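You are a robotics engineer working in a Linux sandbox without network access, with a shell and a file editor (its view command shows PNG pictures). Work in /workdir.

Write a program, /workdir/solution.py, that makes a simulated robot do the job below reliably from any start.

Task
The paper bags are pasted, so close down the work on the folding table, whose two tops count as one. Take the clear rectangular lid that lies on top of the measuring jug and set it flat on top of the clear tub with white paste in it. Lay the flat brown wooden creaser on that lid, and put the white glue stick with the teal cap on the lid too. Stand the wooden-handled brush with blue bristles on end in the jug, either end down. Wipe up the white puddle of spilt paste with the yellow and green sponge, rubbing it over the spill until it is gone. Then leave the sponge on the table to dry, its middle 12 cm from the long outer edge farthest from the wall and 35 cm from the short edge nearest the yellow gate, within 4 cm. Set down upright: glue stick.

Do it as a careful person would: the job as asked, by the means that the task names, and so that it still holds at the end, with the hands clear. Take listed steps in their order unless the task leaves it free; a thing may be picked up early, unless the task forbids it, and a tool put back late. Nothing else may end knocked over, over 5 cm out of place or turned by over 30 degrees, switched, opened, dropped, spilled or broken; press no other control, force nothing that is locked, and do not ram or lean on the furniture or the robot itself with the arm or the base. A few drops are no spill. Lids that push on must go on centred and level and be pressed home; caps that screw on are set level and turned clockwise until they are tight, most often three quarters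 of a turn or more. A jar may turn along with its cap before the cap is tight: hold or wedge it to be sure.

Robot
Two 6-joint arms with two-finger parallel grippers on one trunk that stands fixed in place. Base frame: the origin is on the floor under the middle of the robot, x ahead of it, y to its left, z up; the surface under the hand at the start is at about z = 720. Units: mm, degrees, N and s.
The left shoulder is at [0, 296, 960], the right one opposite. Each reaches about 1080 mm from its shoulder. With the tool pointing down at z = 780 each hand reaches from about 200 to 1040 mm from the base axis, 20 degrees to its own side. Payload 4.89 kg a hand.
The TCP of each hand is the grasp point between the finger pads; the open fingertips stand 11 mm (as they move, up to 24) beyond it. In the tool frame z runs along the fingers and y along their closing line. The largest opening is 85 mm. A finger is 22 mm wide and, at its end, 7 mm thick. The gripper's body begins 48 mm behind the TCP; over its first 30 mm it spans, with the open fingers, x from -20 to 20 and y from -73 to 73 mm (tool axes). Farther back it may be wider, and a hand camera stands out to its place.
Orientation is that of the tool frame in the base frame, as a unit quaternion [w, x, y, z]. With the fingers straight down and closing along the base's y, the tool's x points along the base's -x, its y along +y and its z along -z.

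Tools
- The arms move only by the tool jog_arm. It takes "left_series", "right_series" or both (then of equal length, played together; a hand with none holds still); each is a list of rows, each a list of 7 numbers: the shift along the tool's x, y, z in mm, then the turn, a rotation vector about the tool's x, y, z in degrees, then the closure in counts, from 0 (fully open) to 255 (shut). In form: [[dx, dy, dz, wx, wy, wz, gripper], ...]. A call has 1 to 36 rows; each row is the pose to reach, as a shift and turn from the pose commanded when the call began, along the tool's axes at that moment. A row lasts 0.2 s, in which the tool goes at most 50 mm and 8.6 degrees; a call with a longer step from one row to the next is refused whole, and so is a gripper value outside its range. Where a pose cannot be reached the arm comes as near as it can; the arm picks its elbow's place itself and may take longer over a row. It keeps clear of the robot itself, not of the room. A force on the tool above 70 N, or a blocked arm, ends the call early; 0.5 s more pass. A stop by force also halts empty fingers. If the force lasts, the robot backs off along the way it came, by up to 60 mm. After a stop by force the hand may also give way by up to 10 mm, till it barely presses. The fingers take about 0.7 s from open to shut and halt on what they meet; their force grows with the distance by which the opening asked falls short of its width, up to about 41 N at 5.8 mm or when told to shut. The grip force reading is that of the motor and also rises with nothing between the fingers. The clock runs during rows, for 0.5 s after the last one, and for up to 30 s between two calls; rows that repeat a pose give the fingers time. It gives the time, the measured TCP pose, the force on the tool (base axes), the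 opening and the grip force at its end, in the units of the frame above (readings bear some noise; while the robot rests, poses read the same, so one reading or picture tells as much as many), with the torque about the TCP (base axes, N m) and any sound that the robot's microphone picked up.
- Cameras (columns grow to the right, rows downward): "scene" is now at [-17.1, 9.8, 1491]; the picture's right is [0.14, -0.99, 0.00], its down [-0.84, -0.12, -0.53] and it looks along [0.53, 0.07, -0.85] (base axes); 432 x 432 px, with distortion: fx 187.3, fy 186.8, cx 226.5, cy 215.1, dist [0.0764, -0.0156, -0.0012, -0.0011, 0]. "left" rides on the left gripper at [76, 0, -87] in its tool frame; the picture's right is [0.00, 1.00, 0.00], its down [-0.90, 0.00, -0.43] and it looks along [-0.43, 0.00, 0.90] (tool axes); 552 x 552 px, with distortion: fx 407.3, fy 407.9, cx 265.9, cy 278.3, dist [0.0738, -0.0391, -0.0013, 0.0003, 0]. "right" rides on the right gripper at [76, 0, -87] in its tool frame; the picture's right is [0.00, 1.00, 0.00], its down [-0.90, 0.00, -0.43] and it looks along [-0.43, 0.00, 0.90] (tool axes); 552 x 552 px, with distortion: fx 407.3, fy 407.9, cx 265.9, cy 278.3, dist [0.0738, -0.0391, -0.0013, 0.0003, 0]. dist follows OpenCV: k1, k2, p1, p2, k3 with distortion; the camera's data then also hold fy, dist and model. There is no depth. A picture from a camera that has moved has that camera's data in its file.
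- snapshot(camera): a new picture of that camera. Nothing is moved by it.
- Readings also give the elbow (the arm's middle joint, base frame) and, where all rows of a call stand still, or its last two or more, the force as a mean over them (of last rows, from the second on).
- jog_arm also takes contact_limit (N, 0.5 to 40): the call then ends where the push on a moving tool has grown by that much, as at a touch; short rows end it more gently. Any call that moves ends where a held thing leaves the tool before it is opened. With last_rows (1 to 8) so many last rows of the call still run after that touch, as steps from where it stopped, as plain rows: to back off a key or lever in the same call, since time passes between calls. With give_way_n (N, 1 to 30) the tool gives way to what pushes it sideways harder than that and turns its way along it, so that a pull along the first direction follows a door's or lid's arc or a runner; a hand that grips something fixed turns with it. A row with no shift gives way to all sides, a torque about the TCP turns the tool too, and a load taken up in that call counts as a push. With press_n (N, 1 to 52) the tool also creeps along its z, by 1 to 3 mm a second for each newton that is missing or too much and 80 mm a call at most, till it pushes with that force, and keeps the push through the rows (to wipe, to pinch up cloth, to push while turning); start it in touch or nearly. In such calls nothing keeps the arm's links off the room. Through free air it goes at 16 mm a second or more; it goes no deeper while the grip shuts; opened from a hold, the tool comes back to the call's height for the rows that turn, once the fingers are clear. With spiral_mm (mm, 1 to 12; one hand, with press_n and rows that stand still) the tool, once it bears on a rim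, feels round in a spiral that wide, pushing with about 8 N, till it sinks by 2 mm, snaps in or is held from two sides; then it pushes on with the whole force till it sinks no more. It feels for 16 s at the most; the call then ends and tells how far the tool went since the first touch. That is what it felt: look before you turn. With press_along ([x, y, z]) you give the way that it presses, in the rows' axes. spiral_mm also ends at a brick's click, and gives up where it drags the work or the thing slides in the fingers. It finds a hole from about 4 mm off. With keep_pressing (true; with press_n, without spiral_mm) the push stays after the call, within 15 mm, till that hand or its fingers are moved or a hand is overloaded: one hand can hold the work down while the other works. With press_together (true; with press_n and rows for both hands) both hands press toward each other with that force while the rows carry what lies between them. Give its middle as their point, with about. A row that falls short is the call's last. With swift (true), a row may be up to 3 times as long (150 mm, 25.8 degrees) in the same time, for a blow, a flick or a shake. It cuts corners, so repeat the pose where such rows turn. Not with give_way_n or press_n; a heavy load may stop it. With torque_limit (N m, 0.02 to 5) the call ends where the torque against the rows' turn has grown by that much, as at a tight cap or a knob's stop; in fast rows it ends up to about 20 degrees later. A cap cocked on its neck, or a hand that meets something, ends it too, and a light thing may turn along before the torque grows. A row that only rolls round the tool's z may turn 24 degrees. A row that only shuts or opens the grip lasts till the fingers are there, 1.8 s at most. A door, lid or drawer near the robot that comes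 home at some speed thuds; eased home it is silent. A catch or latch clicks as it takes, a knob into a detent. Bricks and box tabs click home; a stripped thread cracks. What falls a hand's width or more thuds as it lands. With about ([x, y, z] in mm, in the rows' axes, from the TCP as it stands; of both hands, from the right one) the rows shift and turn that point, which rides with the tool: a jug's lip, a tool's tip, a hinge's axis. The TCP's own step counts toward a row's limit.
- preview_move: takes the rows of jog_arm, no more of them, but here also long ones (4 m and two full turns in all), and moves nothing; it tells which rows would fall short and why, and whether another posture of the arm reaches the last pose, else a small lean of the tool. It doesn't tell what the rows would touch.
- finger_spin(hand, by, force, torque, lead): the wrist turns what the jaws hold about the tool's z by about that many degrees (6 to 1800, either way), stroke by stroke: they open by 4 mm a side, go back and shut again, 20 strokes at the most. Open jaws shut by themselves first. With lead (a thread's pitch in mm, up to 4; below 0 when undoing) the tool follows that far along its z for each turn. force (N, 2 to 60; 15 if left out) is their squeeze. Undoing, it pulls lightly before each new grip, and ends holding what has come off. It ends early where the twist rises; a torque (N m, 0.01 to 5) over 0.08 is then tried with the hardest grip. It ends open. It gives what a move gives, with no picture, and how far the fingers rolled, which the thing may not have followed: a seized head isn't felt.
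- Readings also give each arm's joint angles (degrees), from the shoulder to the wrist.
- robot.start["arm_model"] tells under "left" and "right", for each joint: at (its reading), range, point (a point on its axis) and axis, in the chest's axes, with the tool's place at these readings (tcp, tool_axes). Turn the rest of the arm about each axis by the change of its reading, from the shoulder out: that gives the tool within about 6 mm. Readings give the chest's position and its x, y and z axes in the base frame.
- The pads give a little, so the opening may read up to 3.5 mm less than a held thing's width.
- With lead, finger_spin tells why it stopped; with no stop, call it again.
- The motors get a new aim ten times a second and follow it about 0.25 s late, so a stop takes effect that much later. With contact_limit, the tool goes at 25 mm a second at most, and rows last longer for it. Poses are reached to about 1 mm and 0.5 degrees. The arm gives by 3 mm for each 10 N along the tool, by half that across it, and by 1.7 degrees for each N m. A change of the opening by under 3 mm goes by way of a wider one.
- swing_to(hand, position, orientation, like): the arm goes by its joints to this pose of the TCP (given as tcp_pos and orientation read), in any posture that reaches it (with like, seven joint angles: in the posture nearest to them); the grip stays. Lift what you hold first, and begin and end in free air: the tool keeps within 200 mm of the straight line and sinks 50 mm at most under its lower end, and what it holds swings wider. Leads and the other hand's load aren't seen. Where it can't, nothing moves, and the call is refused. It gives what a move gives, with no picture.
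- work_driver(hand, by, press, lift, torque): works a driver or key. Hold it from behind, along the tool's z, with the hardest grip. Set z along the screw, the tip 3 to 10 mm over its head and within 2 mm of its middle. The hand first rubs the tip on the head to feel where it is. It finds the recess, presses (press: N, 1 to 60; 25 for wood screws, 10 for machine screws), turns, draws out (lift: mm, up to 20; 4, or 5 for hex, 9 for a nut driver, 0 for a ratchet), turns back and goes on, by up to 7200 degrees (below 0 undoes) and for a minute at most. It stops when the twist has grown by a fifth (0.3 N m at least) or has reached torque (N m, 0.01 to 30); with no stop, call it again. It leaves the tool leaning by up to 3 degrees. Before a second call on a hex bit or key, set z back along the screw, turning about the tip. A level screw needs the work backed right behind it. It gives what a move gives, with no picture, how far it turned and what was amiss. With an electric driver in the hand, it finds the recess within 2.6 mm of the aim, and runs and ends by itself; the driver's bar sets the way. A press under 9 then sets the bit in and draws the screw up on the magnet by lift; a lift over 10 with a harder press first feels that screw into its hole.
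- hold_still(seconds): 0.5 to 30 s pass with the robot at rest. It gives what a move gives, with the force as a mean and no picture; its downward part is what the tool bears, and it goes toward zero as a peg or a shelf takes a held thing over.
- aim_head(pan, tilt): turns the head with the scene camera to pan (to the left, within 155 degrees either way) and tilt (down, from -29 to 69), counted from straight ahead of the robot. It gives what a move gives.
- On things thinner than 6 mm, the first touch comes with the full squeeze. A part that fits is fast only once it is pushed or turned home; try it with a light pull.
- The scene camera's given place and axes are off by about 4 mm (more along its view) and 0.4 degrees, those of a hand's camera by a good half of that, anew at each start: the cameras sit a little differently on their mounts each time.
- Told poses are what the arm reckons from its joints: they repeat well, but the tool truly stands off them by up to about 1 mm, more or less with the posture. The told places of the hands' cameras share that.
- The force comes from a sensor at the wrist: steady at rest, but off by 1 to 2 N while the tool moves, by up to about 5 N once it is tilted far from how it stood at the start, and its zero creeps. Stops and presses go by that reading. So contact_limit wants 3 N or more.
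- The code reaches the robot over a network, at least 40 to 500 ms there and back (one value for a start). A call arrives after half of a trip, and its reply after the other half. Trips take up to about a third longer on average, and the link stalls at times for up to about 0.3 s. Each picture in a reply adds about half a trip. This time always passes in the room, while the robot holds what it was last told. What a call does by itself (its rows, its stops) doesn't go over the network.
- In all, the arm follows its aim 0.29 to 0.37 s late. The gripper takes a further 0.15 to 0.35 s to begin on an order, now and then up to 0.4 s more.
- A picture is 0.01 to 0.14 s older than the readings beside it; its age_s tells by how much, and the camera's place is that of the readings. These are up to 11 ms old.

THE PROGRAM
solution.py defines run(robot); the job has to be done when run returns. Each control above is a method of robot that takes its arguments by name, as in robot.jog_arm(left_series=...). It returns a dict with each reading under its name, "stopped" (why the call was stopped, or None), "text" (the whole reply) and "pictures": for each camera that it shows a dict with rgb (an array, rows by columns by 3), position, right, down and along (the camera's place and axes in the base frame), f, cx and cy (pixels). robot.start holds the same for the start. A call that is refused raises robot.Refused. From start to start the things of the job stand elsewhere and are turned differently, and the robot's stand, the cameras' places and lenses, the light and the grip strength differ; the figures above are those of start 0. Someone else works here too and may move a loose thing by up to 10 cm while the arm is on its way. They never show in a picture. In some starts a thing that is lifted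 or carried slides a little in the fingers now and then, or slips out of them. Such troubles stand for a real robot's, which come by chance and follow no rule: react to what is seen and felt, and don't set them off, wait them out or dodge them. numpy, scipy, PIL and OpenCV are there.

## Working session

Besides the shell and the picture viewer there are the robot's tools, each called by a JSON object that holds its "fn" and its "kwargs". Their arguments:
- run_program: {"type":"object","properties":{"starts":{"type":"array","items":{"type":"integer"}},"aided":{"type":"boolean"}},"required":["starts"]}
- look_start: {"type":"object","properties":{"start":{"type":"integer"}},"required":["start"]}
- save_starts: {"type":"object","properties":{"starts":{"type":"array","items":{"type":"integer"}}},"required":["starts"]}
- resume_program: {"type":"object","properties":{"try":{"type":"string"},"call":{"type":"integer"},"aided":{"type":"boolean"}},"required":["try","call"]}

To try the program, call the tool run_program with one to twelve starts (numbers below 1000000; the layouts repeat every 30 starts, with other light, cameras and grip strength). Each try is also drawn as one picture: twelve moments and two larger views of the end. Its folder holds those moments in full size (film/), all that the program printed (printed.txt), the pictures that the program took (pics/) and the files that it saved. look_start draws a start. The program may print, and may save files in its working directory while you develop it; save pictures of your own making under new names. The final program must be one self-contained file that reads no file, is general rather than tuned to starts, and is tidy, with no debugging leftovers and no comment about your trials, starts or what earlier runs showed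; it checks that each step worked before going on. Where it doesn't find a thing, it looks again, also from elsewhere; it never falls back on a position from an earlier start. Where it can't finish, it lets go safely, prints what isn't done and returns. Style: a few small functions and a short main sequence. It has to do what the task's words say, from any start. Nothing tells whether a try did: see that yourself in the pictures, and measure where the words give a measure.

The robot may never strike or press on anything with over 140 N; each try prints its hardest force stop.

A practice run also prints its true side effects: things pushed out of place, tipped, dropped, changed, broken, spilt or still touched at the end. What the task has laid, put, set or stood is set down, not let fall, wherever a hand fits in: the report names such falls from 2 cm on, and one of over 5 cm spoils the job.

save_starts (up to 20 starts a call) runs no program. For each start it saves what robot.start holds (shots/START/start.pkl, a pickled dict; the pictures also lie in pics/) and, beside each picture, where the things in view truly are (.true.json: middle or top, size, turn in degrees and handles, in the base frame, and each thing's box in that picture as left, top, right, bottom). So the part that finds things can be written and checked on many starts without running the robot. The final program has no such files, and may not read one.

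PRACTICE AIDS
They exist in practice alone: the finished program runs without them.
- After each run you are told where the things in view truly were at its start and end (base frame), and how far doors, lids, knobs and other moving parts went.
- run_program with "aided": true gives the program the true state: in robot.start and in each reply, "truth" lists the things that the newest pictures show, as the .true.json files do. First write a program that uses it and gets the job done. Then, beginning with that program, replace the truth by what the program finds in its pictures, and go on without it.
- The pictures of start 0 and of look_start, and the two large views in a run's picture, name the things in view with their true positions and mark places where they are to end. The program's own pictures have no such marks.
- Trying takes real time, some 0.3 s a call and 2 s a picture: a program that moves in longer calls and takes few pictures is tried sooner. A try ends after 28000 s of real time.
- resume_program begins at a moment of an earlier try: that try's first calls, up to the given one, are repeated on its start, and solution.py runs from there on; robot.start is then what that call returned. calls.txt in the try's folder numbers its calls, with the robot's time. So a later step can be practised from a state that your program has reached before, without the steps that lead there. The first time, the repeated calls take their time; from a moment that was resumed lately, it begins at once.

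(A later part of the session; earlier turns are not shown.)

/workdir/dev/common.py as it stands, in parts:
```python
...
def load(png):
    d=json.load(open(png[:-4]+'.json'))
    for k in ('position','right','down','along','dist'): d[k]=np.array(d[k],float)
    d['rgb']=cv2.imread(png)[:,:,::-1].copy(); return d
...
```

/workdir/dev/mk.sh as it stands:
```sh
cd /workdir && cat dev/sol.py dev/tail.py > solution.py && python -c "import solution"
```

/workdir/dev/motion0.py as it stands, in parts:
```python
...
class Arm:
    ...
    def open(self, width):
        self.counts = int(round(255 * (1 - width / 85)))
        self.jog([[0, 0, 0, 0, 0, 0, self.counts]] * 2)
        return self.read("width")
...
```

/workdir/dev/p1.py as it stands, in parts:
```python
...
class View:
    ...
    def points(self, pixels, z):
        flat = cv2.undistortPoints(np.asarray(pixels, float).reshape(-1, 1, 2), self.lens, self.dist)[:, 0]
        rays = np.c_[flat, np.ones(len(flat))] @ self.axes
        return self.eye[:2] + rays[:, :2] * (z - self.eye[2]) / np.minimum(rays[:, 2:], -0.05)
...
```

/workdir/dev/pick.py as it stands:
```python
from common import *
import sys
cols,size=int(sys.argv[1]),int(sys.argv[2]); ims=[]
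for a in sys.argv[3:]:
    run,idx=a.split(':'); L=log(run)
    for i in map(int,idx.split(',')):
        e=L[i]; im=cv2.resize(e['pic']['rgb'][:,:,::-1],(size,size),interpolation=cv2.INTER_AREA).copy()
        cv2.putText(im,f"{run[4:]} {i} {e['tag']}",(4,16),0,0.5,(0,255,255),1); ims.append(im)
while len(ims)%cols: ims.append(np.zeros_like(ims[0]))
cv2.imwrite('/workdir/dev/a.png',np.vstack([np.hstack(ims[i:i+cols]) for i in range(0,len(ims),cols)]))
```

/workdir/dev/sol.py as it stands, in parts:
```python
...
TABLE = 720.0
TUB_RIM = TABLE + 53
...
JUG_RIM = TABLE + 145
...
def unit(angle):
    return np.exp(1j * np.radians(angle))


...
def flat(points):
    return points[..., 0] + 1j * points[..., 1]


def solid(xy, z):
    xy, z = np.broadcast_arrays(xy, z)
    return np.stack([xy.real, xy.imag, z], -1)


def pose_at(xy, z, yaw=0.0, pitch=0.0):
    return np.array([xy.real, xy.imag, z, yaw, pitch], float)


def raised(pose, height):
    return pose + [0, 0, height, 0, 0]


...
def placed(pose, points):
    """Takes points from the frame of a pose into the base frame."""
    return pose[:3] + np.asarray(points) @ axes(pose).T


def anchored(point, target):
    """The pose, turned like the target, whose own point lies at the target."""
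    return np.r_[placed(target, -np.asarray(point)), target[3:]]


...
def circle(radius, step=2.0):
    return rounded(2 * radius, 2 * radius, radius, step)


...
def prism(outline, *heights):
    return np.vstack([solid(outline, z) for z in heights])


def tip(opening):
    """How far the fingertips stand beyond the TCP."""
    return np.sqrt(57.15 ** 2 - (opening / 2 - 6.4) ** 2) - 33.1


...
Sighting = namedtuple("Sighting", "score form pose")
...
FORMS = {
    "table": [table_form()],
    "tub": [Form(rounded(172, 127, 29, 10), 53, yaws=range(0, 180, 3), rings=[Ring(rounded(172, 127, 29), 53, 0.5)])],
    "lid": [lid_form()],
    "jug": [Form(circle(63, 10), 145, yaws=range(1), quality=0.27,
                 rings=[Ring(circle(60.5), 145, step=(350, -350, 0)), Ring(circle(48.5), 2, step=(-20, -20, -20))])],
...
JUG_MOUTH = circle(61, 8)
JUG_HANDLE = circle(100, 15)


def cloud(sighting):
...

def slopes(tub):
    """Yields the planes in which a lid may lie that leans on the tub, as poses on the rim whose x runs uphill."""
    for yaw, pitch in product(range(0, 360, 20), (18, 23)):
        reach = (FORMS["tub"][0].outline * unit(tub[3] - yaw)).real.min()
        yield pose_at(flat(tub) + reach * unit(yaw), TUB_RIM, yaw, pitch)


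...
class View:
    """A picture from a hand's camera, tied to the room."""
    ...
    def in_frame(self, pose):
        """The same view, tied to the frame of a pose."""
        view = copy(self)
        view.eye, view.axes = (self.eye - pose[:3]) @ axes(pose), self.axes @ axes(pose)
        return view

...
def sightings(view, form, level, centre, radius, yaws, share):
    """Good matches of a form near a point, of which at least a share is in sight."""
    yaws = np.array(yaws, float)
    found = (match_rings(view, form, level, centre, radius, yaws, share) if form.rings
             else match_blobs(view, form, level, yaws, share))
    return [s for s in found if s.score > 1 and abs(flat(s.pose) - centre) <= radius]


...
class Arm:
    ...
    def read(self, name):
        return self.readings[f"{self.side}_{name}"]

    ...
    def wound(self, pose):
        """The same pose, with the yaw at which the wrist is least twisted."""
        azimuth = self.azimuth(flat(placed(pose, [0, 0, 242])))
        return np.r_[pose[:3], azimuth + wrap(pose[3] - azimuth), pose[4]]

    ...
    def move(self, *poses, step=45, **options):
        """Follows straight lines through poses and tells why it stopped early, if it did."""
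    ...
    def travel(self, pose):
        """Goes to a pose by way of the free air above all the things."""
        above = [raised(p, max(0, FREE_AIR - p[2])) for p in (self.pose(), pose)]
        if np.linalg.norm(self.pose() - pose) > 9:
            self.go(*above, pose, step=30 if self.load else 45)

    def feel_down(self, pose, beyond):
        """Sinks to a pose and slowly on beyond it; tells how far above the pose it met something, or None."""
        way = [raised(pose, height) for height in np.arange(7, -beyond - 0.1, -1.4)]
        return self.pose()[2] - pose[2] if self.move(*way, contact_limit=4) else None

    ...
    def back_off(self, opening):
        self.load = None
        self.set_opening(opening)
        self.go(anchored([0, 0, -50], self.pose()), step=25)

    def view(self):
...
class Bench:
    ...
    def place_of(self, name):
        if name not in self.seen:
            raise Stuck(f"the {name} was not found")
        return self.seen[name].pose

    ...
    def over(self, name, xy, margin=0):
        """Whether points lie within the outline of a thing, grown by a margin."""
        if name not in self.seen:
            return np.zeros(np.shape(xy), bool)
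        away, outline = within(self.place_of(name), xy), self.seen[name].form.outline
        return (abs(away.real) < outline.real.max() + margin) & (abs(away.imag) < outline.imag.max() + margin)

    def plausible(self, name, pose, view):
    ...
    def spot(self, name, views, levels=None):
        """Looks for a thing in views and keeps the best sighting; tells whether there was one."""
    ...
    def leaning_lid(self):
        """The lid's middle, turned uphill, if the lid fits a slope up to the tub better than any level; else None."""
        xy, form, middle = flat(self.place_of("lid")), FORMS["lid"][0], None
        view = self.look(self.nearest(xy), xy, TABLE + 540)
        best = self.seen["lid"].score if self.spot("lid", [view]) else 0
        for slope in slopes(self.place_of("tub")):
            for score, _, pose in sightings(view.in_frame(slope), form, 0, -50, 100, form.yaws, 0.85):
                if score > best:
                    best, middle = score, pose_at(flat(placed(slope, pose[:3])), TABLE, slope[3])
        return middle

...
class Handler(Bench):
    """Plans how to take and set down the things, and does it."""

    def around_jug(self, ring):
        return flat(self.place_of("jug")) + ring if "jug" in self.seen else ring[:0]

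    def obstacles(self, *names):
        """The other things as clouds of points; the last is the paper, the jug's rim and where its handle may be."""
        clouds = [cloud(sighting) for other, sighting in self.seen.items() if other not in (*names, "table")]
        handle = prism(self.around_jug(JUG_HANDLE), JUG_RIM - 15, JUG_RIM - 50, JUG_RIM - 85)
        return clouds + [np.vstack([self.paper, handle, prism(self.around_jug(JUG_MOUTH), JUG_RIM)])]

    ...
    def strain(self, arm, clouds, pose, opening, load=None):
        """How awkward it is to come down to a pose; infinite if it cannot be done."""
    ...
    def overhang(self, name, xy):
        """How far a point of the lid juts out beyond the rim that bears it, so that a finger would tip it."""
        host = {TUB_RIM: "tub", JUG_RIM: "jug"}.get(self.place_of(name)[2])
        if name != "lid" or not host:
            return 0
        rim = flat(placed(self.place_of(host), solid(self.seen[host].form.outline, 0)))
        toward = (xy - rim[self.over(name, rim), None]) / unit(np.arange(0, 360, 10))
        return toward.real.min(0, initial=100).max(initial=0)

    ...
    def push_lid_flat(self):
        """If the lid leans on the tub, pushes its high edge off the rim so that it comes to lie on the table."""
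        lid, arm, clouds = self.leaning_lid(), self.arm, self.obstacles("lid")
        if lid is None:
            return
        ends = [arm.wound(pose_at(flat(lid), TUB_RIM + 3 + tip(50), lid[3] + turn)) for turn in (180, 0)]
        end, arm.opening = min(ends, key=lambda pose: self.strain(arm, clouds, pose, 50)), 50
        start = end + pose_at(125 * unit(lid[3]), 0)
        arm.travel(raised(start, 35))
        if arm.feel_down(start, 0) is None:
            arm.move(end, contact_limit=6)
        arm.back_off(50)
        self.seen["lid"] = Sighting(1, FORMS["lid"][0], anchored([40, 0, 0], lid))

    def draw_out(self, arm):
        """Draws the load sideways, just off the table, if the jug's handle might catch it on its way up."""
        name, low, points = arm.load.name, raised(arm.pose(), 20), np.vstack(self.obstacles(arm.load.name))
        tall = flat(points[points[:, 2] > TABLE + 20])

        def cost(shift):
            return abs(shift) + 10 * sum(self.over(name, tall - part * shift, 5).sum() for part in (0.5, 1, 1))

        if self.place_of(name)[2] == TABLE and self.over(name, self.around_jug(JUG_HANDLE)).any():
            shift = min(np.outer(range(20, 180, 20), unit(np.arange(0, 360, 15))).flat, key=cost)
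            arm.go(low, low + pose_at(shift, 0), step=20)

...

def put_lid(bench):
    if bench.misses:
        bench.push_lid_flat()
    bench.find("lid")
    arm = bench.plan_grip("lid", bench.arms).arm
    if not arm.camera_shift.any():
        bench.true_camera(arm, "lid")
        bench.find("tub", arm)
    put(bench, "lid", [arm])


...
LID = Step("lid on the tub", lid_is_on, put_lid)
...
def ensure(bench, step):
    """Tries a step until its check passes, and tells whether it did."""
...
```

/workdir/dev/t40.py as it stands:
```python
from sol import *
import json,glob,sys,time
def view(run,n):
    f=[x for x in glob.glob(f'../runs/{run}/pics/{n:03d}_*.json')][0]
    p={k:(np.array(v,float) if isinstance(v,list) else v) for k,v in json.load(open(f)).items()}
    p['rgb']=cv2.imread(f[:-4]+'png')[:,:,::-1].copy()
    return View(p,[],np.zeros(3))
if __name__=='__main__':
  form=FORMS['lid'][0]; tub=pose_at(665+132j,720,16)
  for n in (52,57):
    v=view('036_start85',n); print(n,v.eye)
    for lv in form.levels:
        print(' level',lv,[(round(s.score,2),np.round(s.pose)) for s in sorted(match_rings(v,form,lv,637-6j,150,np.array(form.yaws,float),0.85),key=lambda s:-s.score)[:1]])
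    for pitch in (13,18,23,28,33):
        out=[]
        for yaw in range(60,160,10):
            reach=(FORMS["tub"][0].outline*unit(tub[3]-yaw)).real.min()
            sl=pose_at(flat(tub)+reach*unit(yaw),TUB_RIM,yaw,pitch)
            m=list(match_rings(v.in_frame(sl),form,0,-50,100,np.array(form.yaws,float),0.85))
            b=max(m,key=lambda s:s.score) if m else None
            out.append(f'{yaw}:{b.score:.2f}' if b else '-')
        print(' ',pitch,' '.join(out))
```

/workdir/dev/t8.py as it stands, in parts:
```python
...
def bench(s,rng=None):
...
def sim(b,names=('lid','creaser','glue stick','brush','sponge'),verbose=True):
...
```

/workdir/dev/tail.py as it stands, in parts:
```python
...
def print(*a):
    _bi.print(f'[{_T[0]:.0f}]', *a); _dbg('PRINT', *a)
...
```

```bash
cd /workdir; python - <<'E'
p='dev/sol.py'; s=open(p).read()
def rep(old,new):
    global s
    assert s.count(old)==1, old
    s=s.replace(old,new)
rep('''JUG_HANDLE = circle(100, 15)
''','''JUG_HANDLE = circle(100, 15)
LEDGES = {"tub": TUB_RIM, "sponge": TABLE + 32}
''')
rep('''def slopes(tub):
    """Yields the planes in which a lid may lie that leans on the tub, as poses on the rim whose x runs uphill."""
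    for yaw, pitch in product(range(0, 360, 20), (18, 23)):
        reach = (FORMS["tub"][0].outline * unit(tub[3] - yaw)).real.min()
        yield pose_at(flat(tub) + reach * unit(yaw), TUB_RIM, yaw, pitch)
''','''def slopes(host, top):
    """Yields the planes in which a lid may lean on a thing, as poses on its top edge whose x runs uphill."""
    for yaw, span in product(range(0, 360, 15), (170, 135, 112)):
        reach = (host.form.outline * unit(host.pose[3] - yaw)).real.min()
        yield pose_at(flat(host.pose) + reach * unit(yaw), top, yaw, np.degrees(np.arcsin((top - TABLE) / span)))
''')
rep('''        """The lid's middle, turned uphill, if the lid fits a slope up to the tub better than any level; else None."""
''','''        """The lid's middle, turned uphill and at the height of its ledge, if a slope fits it best; else None."""
''')
rep('''        for slope in slopes(self.place_of("tub")):
            for score, _, pose in sightings(view.in_frame(slope), form, 0, -50, 100, form.yaws, 0.85):
                if score > best:
                    best, middle = score, pose_at(flat(placed(slope, pose[:3])), TABLE, slope[3])
''','''        near = [name for name in LEDGES if self.over(name, xy, 200)]
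        for slope in (slope for name in near for slope in slopes(self.seen[name], LEDGES[name])):
            for score, _, pose in sightings(view.in_frame(slope), form, 0, -50, 100, form.yaws, 0.85):
                if score > best:
                    best, middle = score, pose_at(flat(placed(slope, pose[:3])), slope[2], slope[3])
''')
rep('''        """If the lid leans on the tub, pushes its high edge off the rim so that it comes to lie on the table."""
        lid, arm, clouds = self.leaning_lid(), self.arm, self.obstacles("lid")
        if lid is None:
            return
        ends = [arm.wound(pose_at(flat(lid), TUB_RIM + 3 + tip(50), lid[3] + turn)) for turn in (180, 0)]
        end, arm.opening = min(ends, key=lambda pose: self.strain(arm, clouds, pose, 50)), 50
        start = end + pose_at(125 * unit(lid[3]), 0)
        arm.travel(raised(start, 35))
        if arm.feel_down(start, 0) is None:
            arm.move(end, contact_limit=6)
        arm.back_off(50)
        self.seen["lid"] = Sighting(1, FORMS["lid"][0], anchored([40, 0, 0], lid))
''','''        """If the lid leans on a ledge, pushes its high edge off; tells whether it did."""
        lid, arm, clouds = self.leaning_lid(), self.arm, self.obstacles("lid")
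        if lid is None:
            return False
        ends = [arm.wound(lid + [0, 0, 3 + tip(50), turn, 0]) for turn in (180, 0)]
        end, arm.opening = min(ends, key=lambda pose: self.strain(arm, clouds, pose, 50)), 50
        start = end + pose_at(125 * unit(lid[3]), 0)
        arm.travel(raised(start, 35))
        if arm.feel_down(start, 0) is None:
            arm.move(end, contact_limit=6)
        arm.back_off(50)
        self.seen["lid"] = Sighting(1, FORMS["lid"][0], pose_at(flat(lid) - 40 * unit(lid[3]), TABLE))
        return True
''')
rep('''    if bench.misses:
        bench.push_lid_flat()
''','''    if bench.misses and bench.push_lid_flat():
        bench.push_lid_flat()
''')
rep('''def put_lid(bench):
''','''def put_lid(bench):
    """A lid that has slipped is laid flat first; pushed off one ledge, it may come down on the other."""
''')
open(p,'w').write(s)
E
cd dev; cat > t41.py <<'E'
from t8 import *
import glob,pickle,re,sys
from multiprocessing import Pool
def job(r):
    s=int(r.split('start')[1])%30; b=bench(s); L=pickle.load(open(r+'/log.pkl','rb')); out=[]
    txt=open(r+'/debug.txt').read()
    old=re.findall(r'\] leaning_lid (.*)',txt); idx=[int(i) for i in re.findall(r'PIC (\d+) #\d+ .*leaning_lid',txt)]
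    for i,o in list(zip(idx,old))[:2]:
        e=L[i]; v=View(e['pic'],e['screens'],e['shift']); form=FORMS['lid'][0]; t0=time.time()
        lvl=b.seen['lid'].score if b.spot('lid',[v]) else 0
        res=[]
        for n,top in LEDGES.items():
            best=(0,None)
            if b.over(n,flat(v.eye),200):
              for sl in slopes(b.seen[n],top):
                for sc,_,p in sightings(v.in_frame(sl),form,0,-50,100,form.yaws,0.85):
                    if sc>best[0]: best=(round(float(sc),2),np.round([*placed(sl,p[:3])[:2],sl[3],sl[4]]).tolist())
            res.append(best)
        out.append(f"{r[8:]} pic{i} old {o[:28]:28} level {lvl:.2f} z{b.seen['lid'].pose[2]:.0f} tub {res[0]} sponge {res[1]} {time.time()-t0:.0f}s")
    return out
if __name__=='__main__':
    R=[r for r in sorted(glob.glob('../runs/02[78]_*')+glob.glob('../runs/03[023]_*')) if glob.glob(r+'/log.pkl') and 'leaning_lid' in open(r+'/debug.txt').read()]
    import os; print(len(R),os.cpu_count())
    with Pool(min(8,os.cpu_count())) as p:
        for o in p.imap(job,R): print('\n'.join(o),flush=True)
E
OMP_NUM_THREADS=1 timeout 560 python t41.py
```

```text
35 2
027_start11 pic5 old [658.4, -87.0, 720.0, 80.0,  level 0.00 z865 tub (1.3, [659.0, -88.0, 75.0, 23.0]) sponge (0, None) 15s
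027_start12 pic5 old [662.9, -31.4, 720.0, 40.0,  level 0.00 z865 tub (1.48, [662.0, -31.0, 30.0, 18.0]) sponge (0, None) 30s
027_start13 pic5 old [684.0, -133.7, 720.0, 80.0, level 0.00 z865 tub (1.6, [684.0, -132.0, 90.0, 23.0]) sponge (1.15, [733.0, 5.0, 195.0, 14.0]) 36s
027_start17 pic5 old None                         level 0.00 z865 tub (0, None) sponge (0, None) 36s
027_start17 pic16 old None                         level 0.00 z865 tub (0, None) sponge (0, None) 36s
027_start18 pic5 old [612.2, -162.3, 720.0, 80.0, level 0.00 z865 tub (1.62, [612.0, -162.0, 90.0, 23.0]) sponge (0, None) 34s
027_start19 pic5 old None                         level 0.00 z865 tub (0, None) sponge (1.24, [649.0, 14.0, 270.0, 11.0]) 44s
027_start19 pic15 old None                         level 0.00 z865 tub (0, None) sponge (1.23, [648.0, 14.0, 270.0, 11.0]) 43s
027_start20 pic5 old [642.7, -124.6, 720.0, 60.0, level 0.00 z865 tub (1.66, [643.0, -124.0, 75.0, 23.0]) sponge (0, None) 47s
027_start22 pic5 old [624.5, -67.5, 720.0, 100.0, level 0.00 z865 tub (1.3, [625.0, -67.0, 105.0, 18.0]) sponge (0, None) 43s
027_start22 pic11 old None                         level 1.36 z773 tub (0, None) sponge (0, None) 41s
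027_start23 pic5 old None                         level 1.57 z720 tub (0, None) sponge (0, None) 37s
027_start24 pic5 old [651.6, -82.4, 720.0, 60.0,  level 0.00 z865 tub (1.52, [652.0, -82.0, 60.0, 23.0]) sponge (0, None) 39s
027_start25 pic5 old [677.9, 13.6, 720.0, 100.0,  level 0.00 z865 tub (1.54, [678.0, 14.0, 105.0, 18.0]) sponge (0, None) 37s
027_start6 pic5 old None                         level 1.59 z773 tub (0, None) sponge (0, None) 36s
028_start12 pic5 old [658.7, -63.3, 720.0, 40.0,  level 1.07 z720 tub (1.79, [658.0, -63.0, 30.0, 18.0]) sponge (0, None) 32s
028_start13 pic5 old [648.5, -126.3, 720.0, 80.0, level 0.00 z865 tub (1.74, [649.0, -127.0, 90.0, 23.0]) sponge (1.19, [732.0, 14.0, 165.0, 17.0]) 31s
028_start15 pic5 old None                         level 1.75 z720 tub (1.1, [701.0, -84.0, 90.0, 18.0]) sponge (0, None) 32s
028_start17 pic5 old [662.7, -150.5, 720.0, 60.0, level 1.26 z720 tub (1.87, [663.0, -151.0, 60.0, 18.0]) sponge (0, None) 31s
028_start24 pic5 old [680.0, -72.4, 720.0, 80.0,  level 0.00 z865 tub (1.59, [680.0, -73.0, 75.0, 18.0]) sponge (0, None) 31s
028_start27 pic5 old [648.6, -114.2, 720.0, 80.0, level 0.00 z865 tub (1.6, [649.0, -114.0, 90.0, 18.0]) sponge (0, None) 33s
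028_start27 pic10 old None                         level 1.66 z720 tub (0, None) sponge (0, None) 32s
028_start29 pic5 old [643.7, -91.8, 720.0, 80.0,  level 1.14 z720 tub (1.95, [643.0, -92.0, 75.0, 18.0]) sponge (0, None) 32s
028_start29 pic11 old None                         level 1.37 z720 tub (0, None) sponge (0, None) 16s
028_start5 pic5 old [647.9, -168.4, 720.0, 80.0, level 1.11 z720 tub (1.9, [647.0, -168.0, 75.0, 18.0]) sponge (1.57, [684.0, -23.0, 120.0, 11.0]) 29s
028_start7 pic5 old [782.0, -6.9, 720.0, 120.0,  level 0.00 z865 tub (1.58, [784.0, -6.0, 105.0, 23.0]) sponge (0, None) 30s
028_start8 pic5 old [705.0, 53.0, 720.0, 60.0, 0 level 0.00 z865 tub (1.53, [704.0, 53.0, 45.0, 18.0]) sponge (0, None) 30s
030_start12 pic5 old [664.9, -52.2, 720.0, 40.0,  level 1.02 z720 tub (1.87, [665.0, -52.0, 30.0, 18.0]) sponge (0, None) 30s
030_start13 pic5 old [655.8, -136.8, 720.0, 80.0, level 0.00 z865 tub (1.89, [656.0, -137.0, 90.0, 18.0]) sponge (1.17, [732.0, 14.0, 165.0, 17.0]) 30s
030_start15 pic5 old None                         level 1.71 z720 tub (0, None) sponge (0, None) 31s
```

```bash
cd /workdir; cmp solution.py dev/sol_v11.py && echo "solution = v11"; diff dev/sol_v11.py dev/sol.py; pgrep -fa t41 | head -3
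```

```text
solution = v11
277a278
> LEDGES = {"tub": TUB_RIM, "sponge": TABLE + 32}
288,292c289,293
< def slopes(tub):
<     """Yields the planes in which a lid may lie that leans on the tub, as poses on the rim whose x runs uphill."""
<     for yaw, pitch in product(range(0, 360, 20), (18, 23)):
<         reach = (FORMS["tub"][0].outline * unit(tub[3] - yaw)).real.min()
<         yield pose_at(flat(tub) + reach * unit(yaw), TUB_RIM, yaw, pitch)
---
> def slopes(host, top):
>     """Yields the planes in which a lid may lean on a thing, as poses on its top edge whose x runs uphill."""
>     for yaw, span in product(range(0, 360, 15), (170, 135, 112)):
>         reach = (host.form.outline * unit(host.pose[3] - yaw)).real.min()
>         yield pose_at(flat(host.pose) + reach * unit(yaw), top, yaw, np.degrees(np.arcsin((top - TABLE) / span)))
774c775
<         """The lid's middle, turned uphill, if the lid fits a slope up to the tub better than any level; else None."""
---
>         """The lid's middle, turned uphill and at the height of its ledge, if a slope fits it best; else None."""
778c779,780
<         for slope in slopes(self.place_of("tub")):
---
>         near = [name for name in LEDGES if self.over(name, xy, 200)]
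>         for slope in (slope for name in near for slope in slopes(self.seen[name], LEDGES[name])):
781c783
<                     best, middle = score, pose_at(flat(placed(slope, pose[:3])), TABLE, slope[3])
---
>                     best, middle = score, pose_at(flat(placed(slope, pose[:3])), slope[2], slope[3])
922c924
<         """If the lid leans on the tub, pushes its high edge off the rim so that it comes to lie on the table."""
---
>         """If the lid leans on a ledge, pushes its high edge off; tells whether it did."""
925,926c927,928
<             return
<         ends = [arm.wound(pose_at(flat(lid), TUB_RIM + 3 + tip(50), lid[3] + turn)) for turn in (180, 0)]
---
>             return False
>         ends = [arm.wound(lid + [0, 0, 3 + tip(50), turn, 0]) for turn in (180, 0)]
933c935,936
<         self.seen["lid"] = Sighting(1, FORMS["lid"][0], anchored([40, 0, 0], lid))
---
>         self.seen["lid"] = Sighting(1, FORMS["lid"][0], pose_at(flat(lid) - 40 * unit(lid[3]), TABLE))
>         return True
1085c1088,1089
<     if bench.misses:
---
>     """A lid that has slipped is laid flat first; pushed off one ledge, it may come down on the other."""
>     if bench.misses and bench.push_lid_flat():
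```

```bash
cd /workdir; python - <<'E'
p='dev/sol.py'; s=open(p).read()
old='''                if score > best:
                    best, middle = score, pose_at(flat(placed(slope, pose[:3])), slope[2], slope[3])
'''
new='''                place = pose_at(flat(placed(slope, pose[:3])), TABLE, slope[3])
                if score > best and self.plausible("lid", place, view):
                    best, middle = score, raised(place, slope[2] - TABLE)
'''
assert s.count(old)==1
open(p,'w').write(s.replace(old,new))
E
cd dev; python pick.py 4 414 027_start19:5,15 027_start17:5,16; cat ../runs/027_start19/printed.txt | cut -c1-330 | head -3; cat ../runs/027_start17/printed.txt | cut -c1-330| head -3; cat fault.py
```

```text
[27] Trying again: the lid slipped out of the fingers
[34] f 0.7 lost at [647.9, -46.5, 807.5, 88.5, -0.3] truth [{'name': 'tub lid', 'centre': [648.0, -105.0, 770.0], 'size': [183.0, 133.0, 7.0], 'yaw': -92.0, 'tilt': 11, 'foot_top_z': [749.0, 791.0]}]
[84] Trying again: the lid was not found
[28] Trying again: the lid slipped out of the fingers
[35] f 0.6 lost at [690.3, -110.4, 808.3, 59.1, 0.0] truth [{'name': 'tub lid', 'centre': [664.0, -149.0, 753.0], 'size': [183.0, 133.0, 7.0], 'yaw': -130.0, 'tilt': 20, 'foot_top_z': [719.0, 787.0]}]
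[84] Trying again: the lid was not found

# ---- practice only: let a carried thing fall, to try the recovery ----
_FAULT = {}
_carry = Handler.carry
def _drop(arm, onward):
    del _FAULT[arm.load.name]; _dbg('INJECTED DROP', arm.load.name, _r(arm.pose()))
    arm.opening = min(85, arm.read('width') + (22 if arm.load.name != 'sponge' else 40)); arm.move(onward, step=28); arm.move(arm.pose())
def _carry2(self, arm, pose):
    f = _FAULT.get(arm.load.name)
    if f is not None:
        if f > 1.5:
            _carry(self, arm, pose); _drop(arm, arm.pose())
        else:
            got = []
            arm.go = lambda *p, **k: got.extend(p)
            _carry(self, arm, pose); del arm.go
            k = 3 + int(f * 17); k2 = k + 1
            while k2 < len(got) - 1 and np.linalg.norm((got[k2] - got[k - 1])[:3]) < 50: k2 += 1
            arm.go(*got[:k], step=28); _drop(arm, got[min(k2, len(got) - 1)])
    _carry(self, arm, pose)
Handler.carry = _carry2
_run2 = run
def run(robot):
    t = np.array(robot.start['left_tcp_pos'][:2])
    key = min(_PLAN, key=lambda k: np.linalg.norm(t - k))
    _FAULT.update(_PLAN[key]); print('fault', _FAULT)
    _run2(robot)
```

View /workdir/dev/a.png

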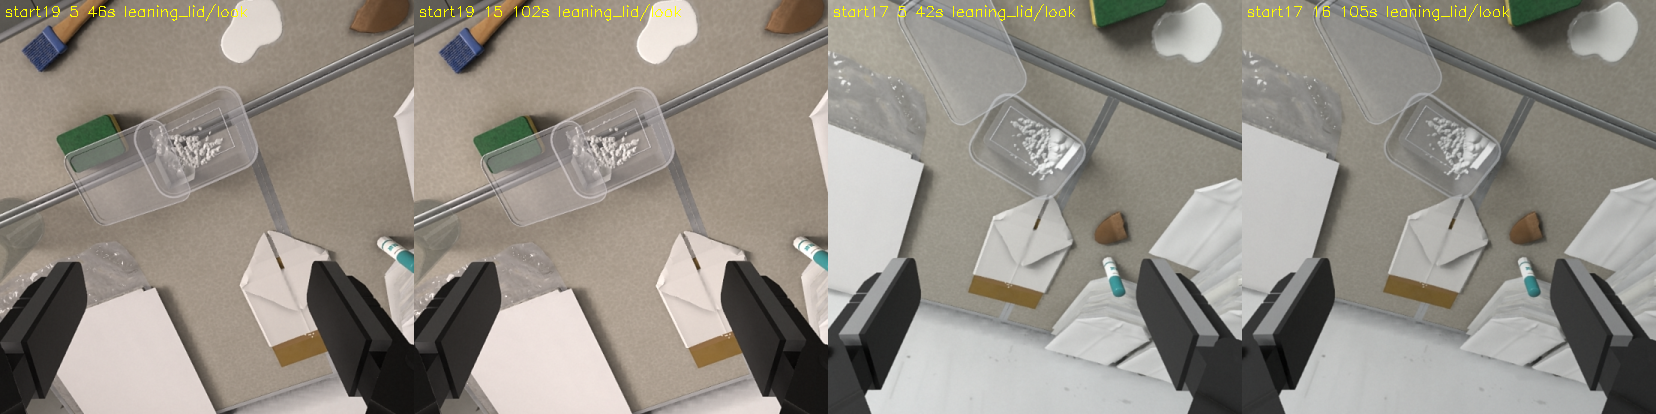

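```bash
cd /workdir; sed -i 's/(170, 135, 112)):/(260, 170, 135, 112)):/' dev/sol.py; cd dev; cat > t42.py <<'E'
from t8 import *
from t40 import view
import pickle
def test(s,v,xy):
    b=bench(s); b.look=lambda *a:v; b.seen['lid']=b.seen['lid']._replace(pose=pose_at(xy,800)); t0=time.time()
    o=b.leaning_lid(); print(s,None if o is None else np.round(o),f'{time.time()-t0:.0f}s',flush=True)
test(25,view('036_start85',52),600+20j)
e=pickle.load(open('../runs/027_start19/log.pkl','rb'))[5]; test(19,View(e['pic'],e['screens'],e['shift']),648-46j)
E
OMP_NUM_THREADS=1 python t42.py
cat > mkresume.py <<'E'
from t8 import *
b=bench(25)
src=''.join(open(f'/workdir/dev/{n}.py').read() for n in ('sol','tail'))+f'''
_POSES = { {n:np.round(x.pose,1).tolist() for n,x in b.seen.items()}!r}
_PAPER = {np.round(b.paper[::6]).tolist()!r}
TRIES = 4
def run(robot):
    b = Handler(robot); b.paper = np.array(_PAPER)
    b.seen = {{n: Sighting(1, FORMS[n][0], np.array(p)) for n, p in _POSES.items()}}
    for a in b.arms: a.camera_shift += 1e-6
    b.seen['lid'] = Sighting(1, FORMS['lid'][0], pose_at(600 + 25j, 800)); b.misses.append(np.zeros(5))
    try: print('done', ensure(b, LID))
    except Exception: print(_tb.format_exc()[-900:])
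    finally: _pk.dump(_LOG, open('log.pkl', 'wb'))
'''
open('/workdir/solution.py','w').write(src)
E
python mkresume.py
```

```text
25 [637.  -1. 773. 120.   0.] 26s
19 [ 645. -106.  773.   90.    0.] 25s
```

{"fn": "resume_program", "kwargs": {"try": "036_start85", "call": 36}}

```text
start 85: the program ran to its end; ended at 292 s after 48 calls; force stops 0; side effects: sponge was laid on the spill, not wiped over it; picture: runs/037_start85/film.png
truly, at the start (base frame, mm): tub lid middle [590.0, -303.0, 868.0], turned -143.0 degrees; paste tub middle [665.0, 132.0, 747.0], turned 16.0 degrees; wooden creaser middle [691.0, 318.0, 724.0], turned 78.0 degrees; glue stick middle [615.0, 401.0, 768.0], turned -8.0 degrees; paste brush middle [542.0, -134.0, 726.0], turned -7.0 degrees; measuring jug middle [578.0, -312.0, 792.0], turned -143.0 degrees; sponge middle [519.0, -16.0, 736.0]; folding table top [761.0, 150.0, 720.0], turned -90.0 degrees
truly, at the end (base frame, mm): tub lid middle [663.0, 145.0, 777.0], turned -159.0 degrees; paste tub middle [663.0, 142.0, 747.0], turned 21.0 degrees; wooden creaser middle [691.0, 318.0, 724.0], turned 78.0 degrees; glue stick middle [615.0, 401.0, 768.0], turned -8.0 degrees; paste brush middle [452.0, -132.0, 726.0], turned -8.0 degrees; measuring jug middle [579.0, -312.0, 792.0], turned -143.0 degrees; sponge middle [518.0, -16.0, 736.0]; folding table top [761.0, 150.0, 720.0], turned -90.0 degrees; half-made paper bag middle [931.0, 123.0, 724.0]; card bag former middle [980.0, 124.0, 721.0], turned -89.0 degrees; single paper bag middle [750.0, 474.0, 721.0]
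[213] Trying again: the lid slipped out of the fingers
[291] done True
```

```bash
cd /workdir/dev; cut -c1-190 ../runs/037_start85/debug.txt | grep -v "PIC\|spot tub" | head -70; python pick.py 5 330 037_start85:0,1,2,3,4,5,6,7,8,9,10,11,12,13,14
```

```text
[0] spot lid NONE
[98]     #2 l 9 rows  -> [608.5, 22.0, 1165.2, -24.5, -7.0] F [0.1, 0.2, -0.4] w 85.1 0.0  
[98] spot lid NONE
[98] leaning_lid [636.7, -0.6, 773.0, 120.0, 0.0]
[131]     #4 l 11 rows  -> [573.0, 108.4, 832.2, -60.1, -0.4] F [-0.5, -0.3, 0.4] w 50.5 0.1  
[134]     #5 l 7 rows {'contact_limit': 4} -> [574.4, 107.3, 796.3, -60.1, 0.3] F [-0.5, -0.4, 0.2] w 50.5 0.0  
[134] feel_down None
[140]     #6 l 4 rows {'contact_limit': 6} -> [636.9, 0.1, 797.1, -60.0, 0.0] F [-0.5, 0.0, 0.3] w 50.5 0.1  
[141]     #7 l 2 rows  -> [636.9, 0.2, 797.2, -60.0, 0.1] F [-0.5, 0.0, 0.0] w 50.5 0.0  
[143]     #8 l 3 rows  -> [637.1, -0.1, 847.4, -59.7, -0.0] F [-0.4, -0.2, 0.0] w 50.5 0.0  
[147]     #9 l 17 rows  -> [419.8, 459.5, 1080.9, -0.2, 0.2] F [0.0, -0.8, -0.1] w 85.1 0.2  
[151]     #10 r 15 rows  -> [665.0, -32.8, 1165.0, 21.7, -7.1] F [-0.5, -0.7, -0.8] w 85.1 0.0  
[151] spot lid form0 score 1.01 [646.9, -13.8, 720.0, 26.4, 0.0]
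[151] leaning_lid [648.3, -16.6, 752.0, 210.0, 0.0]
[180]     #12 r 12 rows  -> [541.2, -79.1, 810.9, 30.1, 0.0] F [-0.4, -0.2, -0.2] w 50.5 0.1  
[184]     #13 r 7 rows {'contact_limit': 4} -> [540.4, -78.2, 776.1, 30.1, 0.0] F [-0.4, -0.6, 0.0] w 50.5 0.1  
[184] feel_down None
[190]     #14 r 4 rows {'contact_limit': 6} -> [648.3, -17.5, 776.1, 30.1, 0.0] F [-0.8, 0.0, -0.9] w 50.5 0.1  
[191]     #15 r 2 rows  -> [648.3, -17.6, 776.2, 30.1, 0.0] F [-0.7, -0.1, -0.6] w 50.5 0.1  
[192]     #16 r 3 rows  -> [648.2, -17.7, 826.3, 29.5, 0.2] F [-0.1, 0.0, -0.1] w 50.5 0.1  
[195]     #17 r 8 rows  -> [707.1, 14.8, 983.8, 24.3, -7.2] F [-0.5, -0.1, -0.2] w 85.1 0.0  
[195] spot lid form0 score 1.38 [671.6, -1.5, 720.0, 28.6, 0.0]
[195] plan_grip lid right cost 669 [702.8, -58.5, 747.6, 28.6, 0.0] gaps [inf 51. inf inf 64. 58. 86. 58.] w2
[197]     #19 r 4 rows  -> [721.6, 19.6, 978.7, 23.9, -12.9] F [0.0, -1.2, 0.3] w 85.1 0.0  
[197] spot lid form0 score 1.45 [671.9, -3.3, 720.0, 27.3, 0.0]
[197] way_out lid 0
[197] plan_grip lid right cost 668 [701.7, -61.1, 747.6, 27.3, 0.0] gaps [inf 54. inf inf 61. 58. 83. 56.] w2
[203]     #21 r 8 rows  -> [703.0, -60.3, 797.7, 27.3, 0.0] F [0.0, -0.8, 0.6] w 26.1 0.1  
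[203] still_there lid True [(1.25, 4.2)]
[207]     #23 r 10 rows {'contact_limit': 4} -> [701.0, -60.8, 746.9, 27.3, 0.0] F [-0.3, -0.3, 1.2] w 26.1 0.6 stopped in row 9 (right hand): the force on the tool changed by as much as was
[207] feel_down -0.2
[209]     #24 r 2 rows  -> [701.0, -60.8, 746.9, 27.3, 0.0] F [-0.3, -0.4, 0.7] w 26.1 0.1  
[210]     #25 r 2 rows  -> [701.0, -60.8, 747.3, 27.3, 0.0] F [0.5, -0.3, 1.3] w 2.3 35.4  
[213]     #26 r 24 rows  -> [698.0, -35.0, 815.7, 25.1, 0.1] F [0.4, -0.3, -0.2] w 0.0 30.8 stopped in row 11 (right hand): the held thing left the tool; the commanded pose is now the measur
[213] PRINT Trying again: the lid slipped out of the fingers
[215]     #27 r 2 rows  -> [698.2, -35.4, 816.0, 25.1, 0.1] F [0.1, -0.5, -0.3] w 26.1 0.1  
[217]     #28 r 4 rows  -> [698.0, -35.4, 866.1, 25.1, 0.1] F [-0.1, 0.8, -1.3] w 26.1 0.2  
[221]     #29 r 17 rows  -> [420.8, -461.3, 1079.0, 0.2, 0.0] F [-0.3, 0.4, -0.6] w 85.1 0.0  
[225]     #30 l 14 rows  -> [719.8, 122.7, 977.0, -13.5, -12.9] F [0.0, 0.4, -0.6] w 85.1 0.0  
[225] spot lid NONE
[228]     #32 l 8 rows  -> [677.8, 21.1, 1164.6, -22.4, -7.1] F [0.0, -0.2, -0.8] w 85.1 0.1  
[228] spot lid form0 score 1.82 [674.8, -1.2, 720.0, 27.1, 0.0]
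[228] leaning_lid None
[260]     #34 l 8 rows  -> [725.2, -23.0, 978.0, -24.0, -13.0] F [0.3, 0.2, -0.5] w 85.1 0.0  
[260] spot lid form0 score 2.01 [674.4, -1.2, 720.0, 27.3, 0.0]
[260] plan_grip lid left cost 678 [704.2, -59.0, 747.6, 27.3, 0.0] gaps [inf 64. inf inf 64. 58. 85. 57.] w2
[260] spot lid form0 score 2.00 [674.4, -1.2, 720.0, 27.3, 0.0]
[260] way_out lid 0
[260] plan_grip lid left cost 678 [704.2, -59.0, 747.6, 27.3, 0.0] gaps [inf 64. inf inf 64. 58. 85. 57.] w2
[268]     #37 l 14 rows  -> [703.8, -58.7, 797.4, 27.4, 0.2] F [-0.8, -0.4, -0.2] w 25.7 0.0  
[268] still_there lid True [(1.04, 4.4), (0.23, 11.4)]
[272]     #39 l 10 rows {'contact_limit': 4} -> [704.5, -59.2, 747.1, 27.4, 0.2] F [0.0, -0.1, 0.7] w 25.7 0.1 stopped in row 10 (left hand): the force on the tool changed by as much as was 
[272] feel_down 0.0
[274]     #40 l 2 rows  -> [704.5, -59.3, 747.2, 27.4, 0.2] F [-0.1, -0.1, 0.3] w 25.7 0.3  
[276]     #41 l 2 rows  -> [704.5, -59.4, 747.9, 27.4, 0.2] F [-0.2, -0.9, 1.8] w 2.3 34.8  
[281]     #42 l 24 rows  -> [687.7, 84.3, 835.0, 21.1, -0.1] F [-0.5, -0.7, -0.4] w 2.3 35.1  
[281] still_there tub True [(1.61, 1.7), (1.5, 9.4)]
[285]     #44 l 15 rows {'contact_limit': 4} -> [688.1, 84.2, 801.1, 21.1, 0.2] F [-0.1, -0.3, 1.5] w 2.3 35.0 stopped in row 10 (left hand): the force on the tool changed by as much as was 
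[285] feel_down 0.5
[287]     #45 l 2 rows  -> [687.9, 85.2, 801.3, 21.1, 0.2] F [-0.5, -0.2, -0.1] w 26.1 0.0  
[288]     #46 l 3 rows  -> [687.9, 85.1, 850.8, 21.1, 0.2] F [-0.2, -0.2, -0.6] w 26.1 0.0  
[291]     #47 l 10 rows  -> [717.5, 133.5, 977.9, -12.7, -13.2] F [0.0, 0.2, -0.4] w 85.1 0.0  
[291] spot lid form0 score 1.77 [663.3, 147.8, 773.0, 21.1, 0.0]
[291] PRINT done TrueTraceback (most recent call last):
  File "/workdir/dev/pick.py", line 7, in <module>
    e=L[i]; im=cv2.resize(e['pic']['rgb'][:,:,::-1],(size,size),interpolation=cv2.INTER_AREA).copy()
      ~^^^
IndexError: list index out of range
```

View /workdir/dev/a.png

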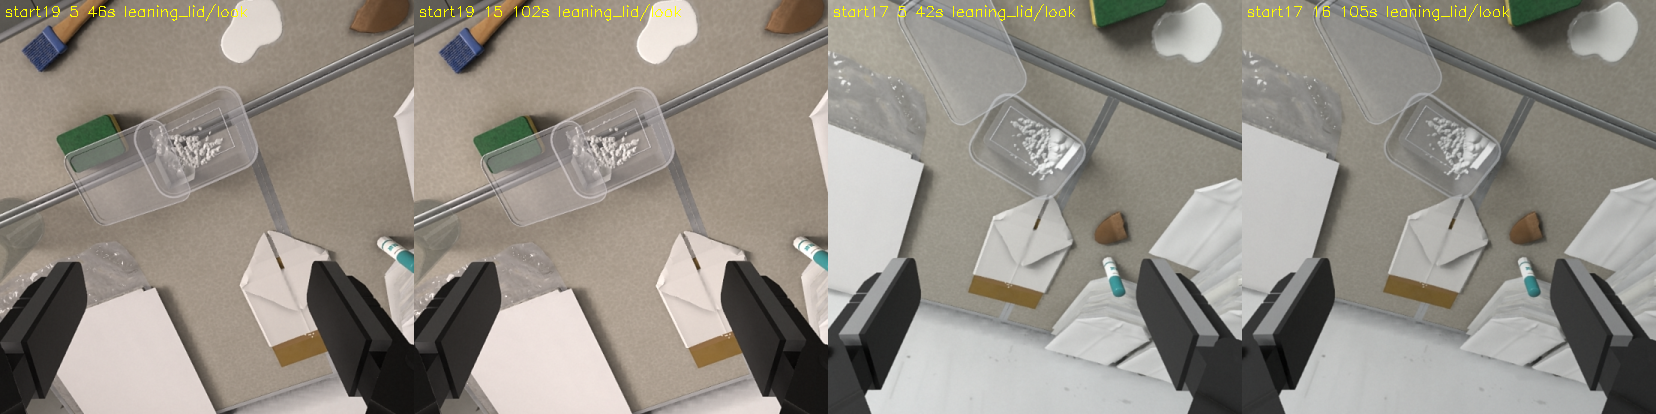

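```bash
cd /workdir/dev; python pick.py 4 414 037_start85:0,1,2,3,4,5,6,7; grep PIC ../runs/037_start85/debug.txt
```

```text
[0]   PIC 0 #1 find/close_up/look
[98]   PIC 1 #3 g/leaning_lid/look
[151]   PIC 2 #11 g/leaning_lid/look
[195]   PIC 3 #18 find/close_up/look
[197]   PIC 4 #20 find/close_up/look
[203]   PIC 5 #22 put/pick/approach
[225]   PIC 6 #31 find/close_up/look
[228]   PIC 7 #33 g/leaning_lid/look
[260]   PIC 8 #35 find/close_up/look
[260]   PIC 9 #36 find/close_up/look
[268]   PIC 10 #38 put/pick/approach
[281]   PIC 11 #43 put/lower/approach
[291]   PIC 12 #48 find/close_up/look
```

View /workdir/dev/a.png

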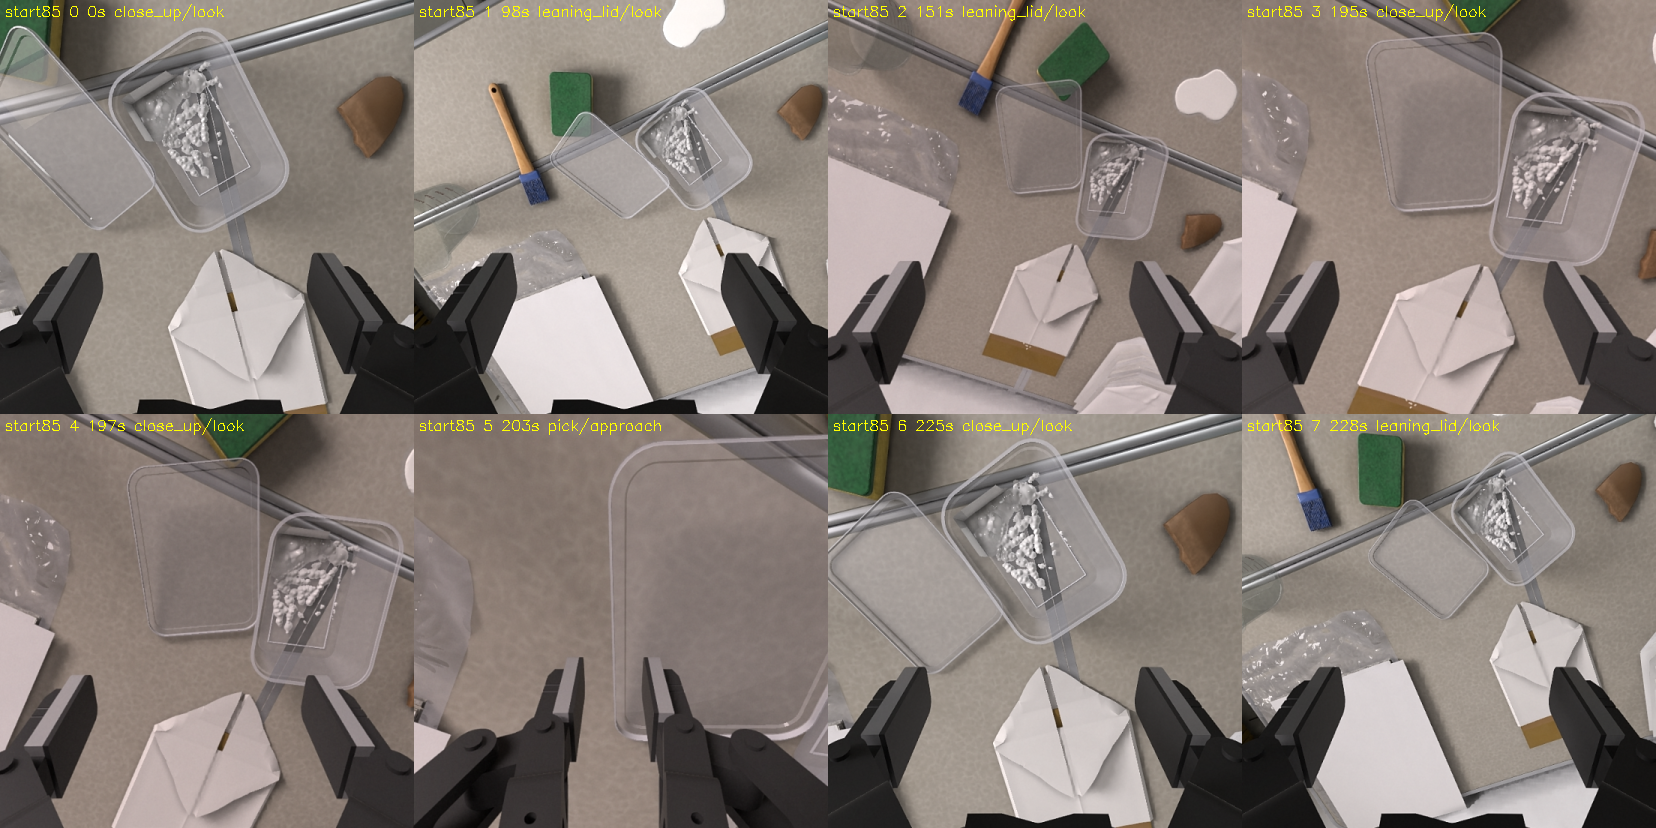

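```bash
cd /workdir; python - <<'E'
p='dev/sol.py'; s=open(p).read()
def rep(old,new):
    global s
    assert s.count(old)==1, old
    s=s.replace(old,new)
rep('''    def around_jug(self, ring):
        return flat(self.place_of("jug")) + ring if "jug" in self.seen else ring[:0]
''','''    def around(self, name, ring=None):
        """A ring of points, or else its own outline, laid around a thing; no points if it has not been seen."""
        ring = FORMS[name][0].outline if ring is None else ring
        return flat(placed(self.place_of(name), solid(ring, 0))) if name in self.seen else ring[:0]
''')
rep('prism(self.around_jug(JUG_HANDLE), JUG_RIM - 15','prism(self.around("jug", JUG_HANDLE), JUG_RIM - 15')
rep('prism(self.around_jug(JUG_MOUTH), JUG_RIM)','prism(self.around("jug", JUG_MOUTH), JUG_RIM)')
rep('''        rim = flat(placed(self.place_of(host), solid(self.seen[host].form.outline, 0)))
''','''        rim = self.around(host)
''')
rep('''        """Draws the load sideways, just off the table, if the jug's handle might catch it on its way up."""
''','''        """Draws the load sideways, just off the table, if the jug's handle or the tub's rim might catch it."""
''')
rep('''        tall = flat(points[points[:, 2] > TABLE + 20])
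''','''        tall = flat(points[points[:, 2] > TABLE + 20])
        eaves = np.r_[self.around("jug", JUG_HANDLE), self.around("tub")]
''')
rep('self.over(name, self.around_jug(JUG_HANDLE)).any()','self.over(name, eaves).any()')
open(p,'w').write(s)
E
awk 'length>120' dev/sol.py; grep -n around_jug dev/*.py | grep -v sol_ | head -3; cd dev; OMP_NUM_THREADS=1 python - <<'E'
from t8 import *
for s in range(30):
    b=bench(s)
    hit=[n for n in ('creaser','glue stick','brush','sponge') if b.over(n,b.around('tub'),4).any()]
    if hit: print('layout',s,'under the tub rim:',hit)
for s in (0,19,25): print(s,sim(bench(s)))
E
python mkdrop.py "{19:0.7,25:0.62,18:0.7,13:0.8,7:0.72,4:0.8,9:0.5,15:0.75}" 4 && cd .. && python -c "import solution"
```

```text
0 ['lid r c1054 y-113>7 p0 w2 g10/7>11 s99>99', 'cre l c1340 y66>-23 p0 w67 g23/99>4 s99>99', 'glu l c1240 y-32>-23 p0 w25 g99/29>54 s99>99 d85', 'bru r c1305 y-148>-15 p-45 w35 g66/60>3 s23>99', 'spo l c107 y-101>-60 p0 w48 g82/99>75 s99>99 strokes 96']
19 ['lid r c1115 y81>90 p0 w2 g9/6>11 s99>99', 'cre l c1325 y42>0 p0 w67 g82/78>6 s99>99', 'glu l c1282 y4>-45 p15 w25 g99/17>48 s66>99 d85', 'bru r c1000 y103>-0 p-30 w17 g60/99>22 s63>99', 'spo l c196 y-91>-60 p0 w48 g39/60>40 s61>50 strokes 85']
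25 ['lid r c1067 y37>16 p0 w2 g9/7>11 s99>99', 'cre l c1414 y114>-14 p0 w67 g23/9>3 s99>99', 'glu l c1220 y22>16 p0 w25 g99/26>54 s99>99 d85', 'bru r c1020 y173>0 p-30 w17 g32/50>22 s50>72', 'spo l c93 y-26>-30 p0 w48 g24/93>99 s99>99 strokes 94']
```

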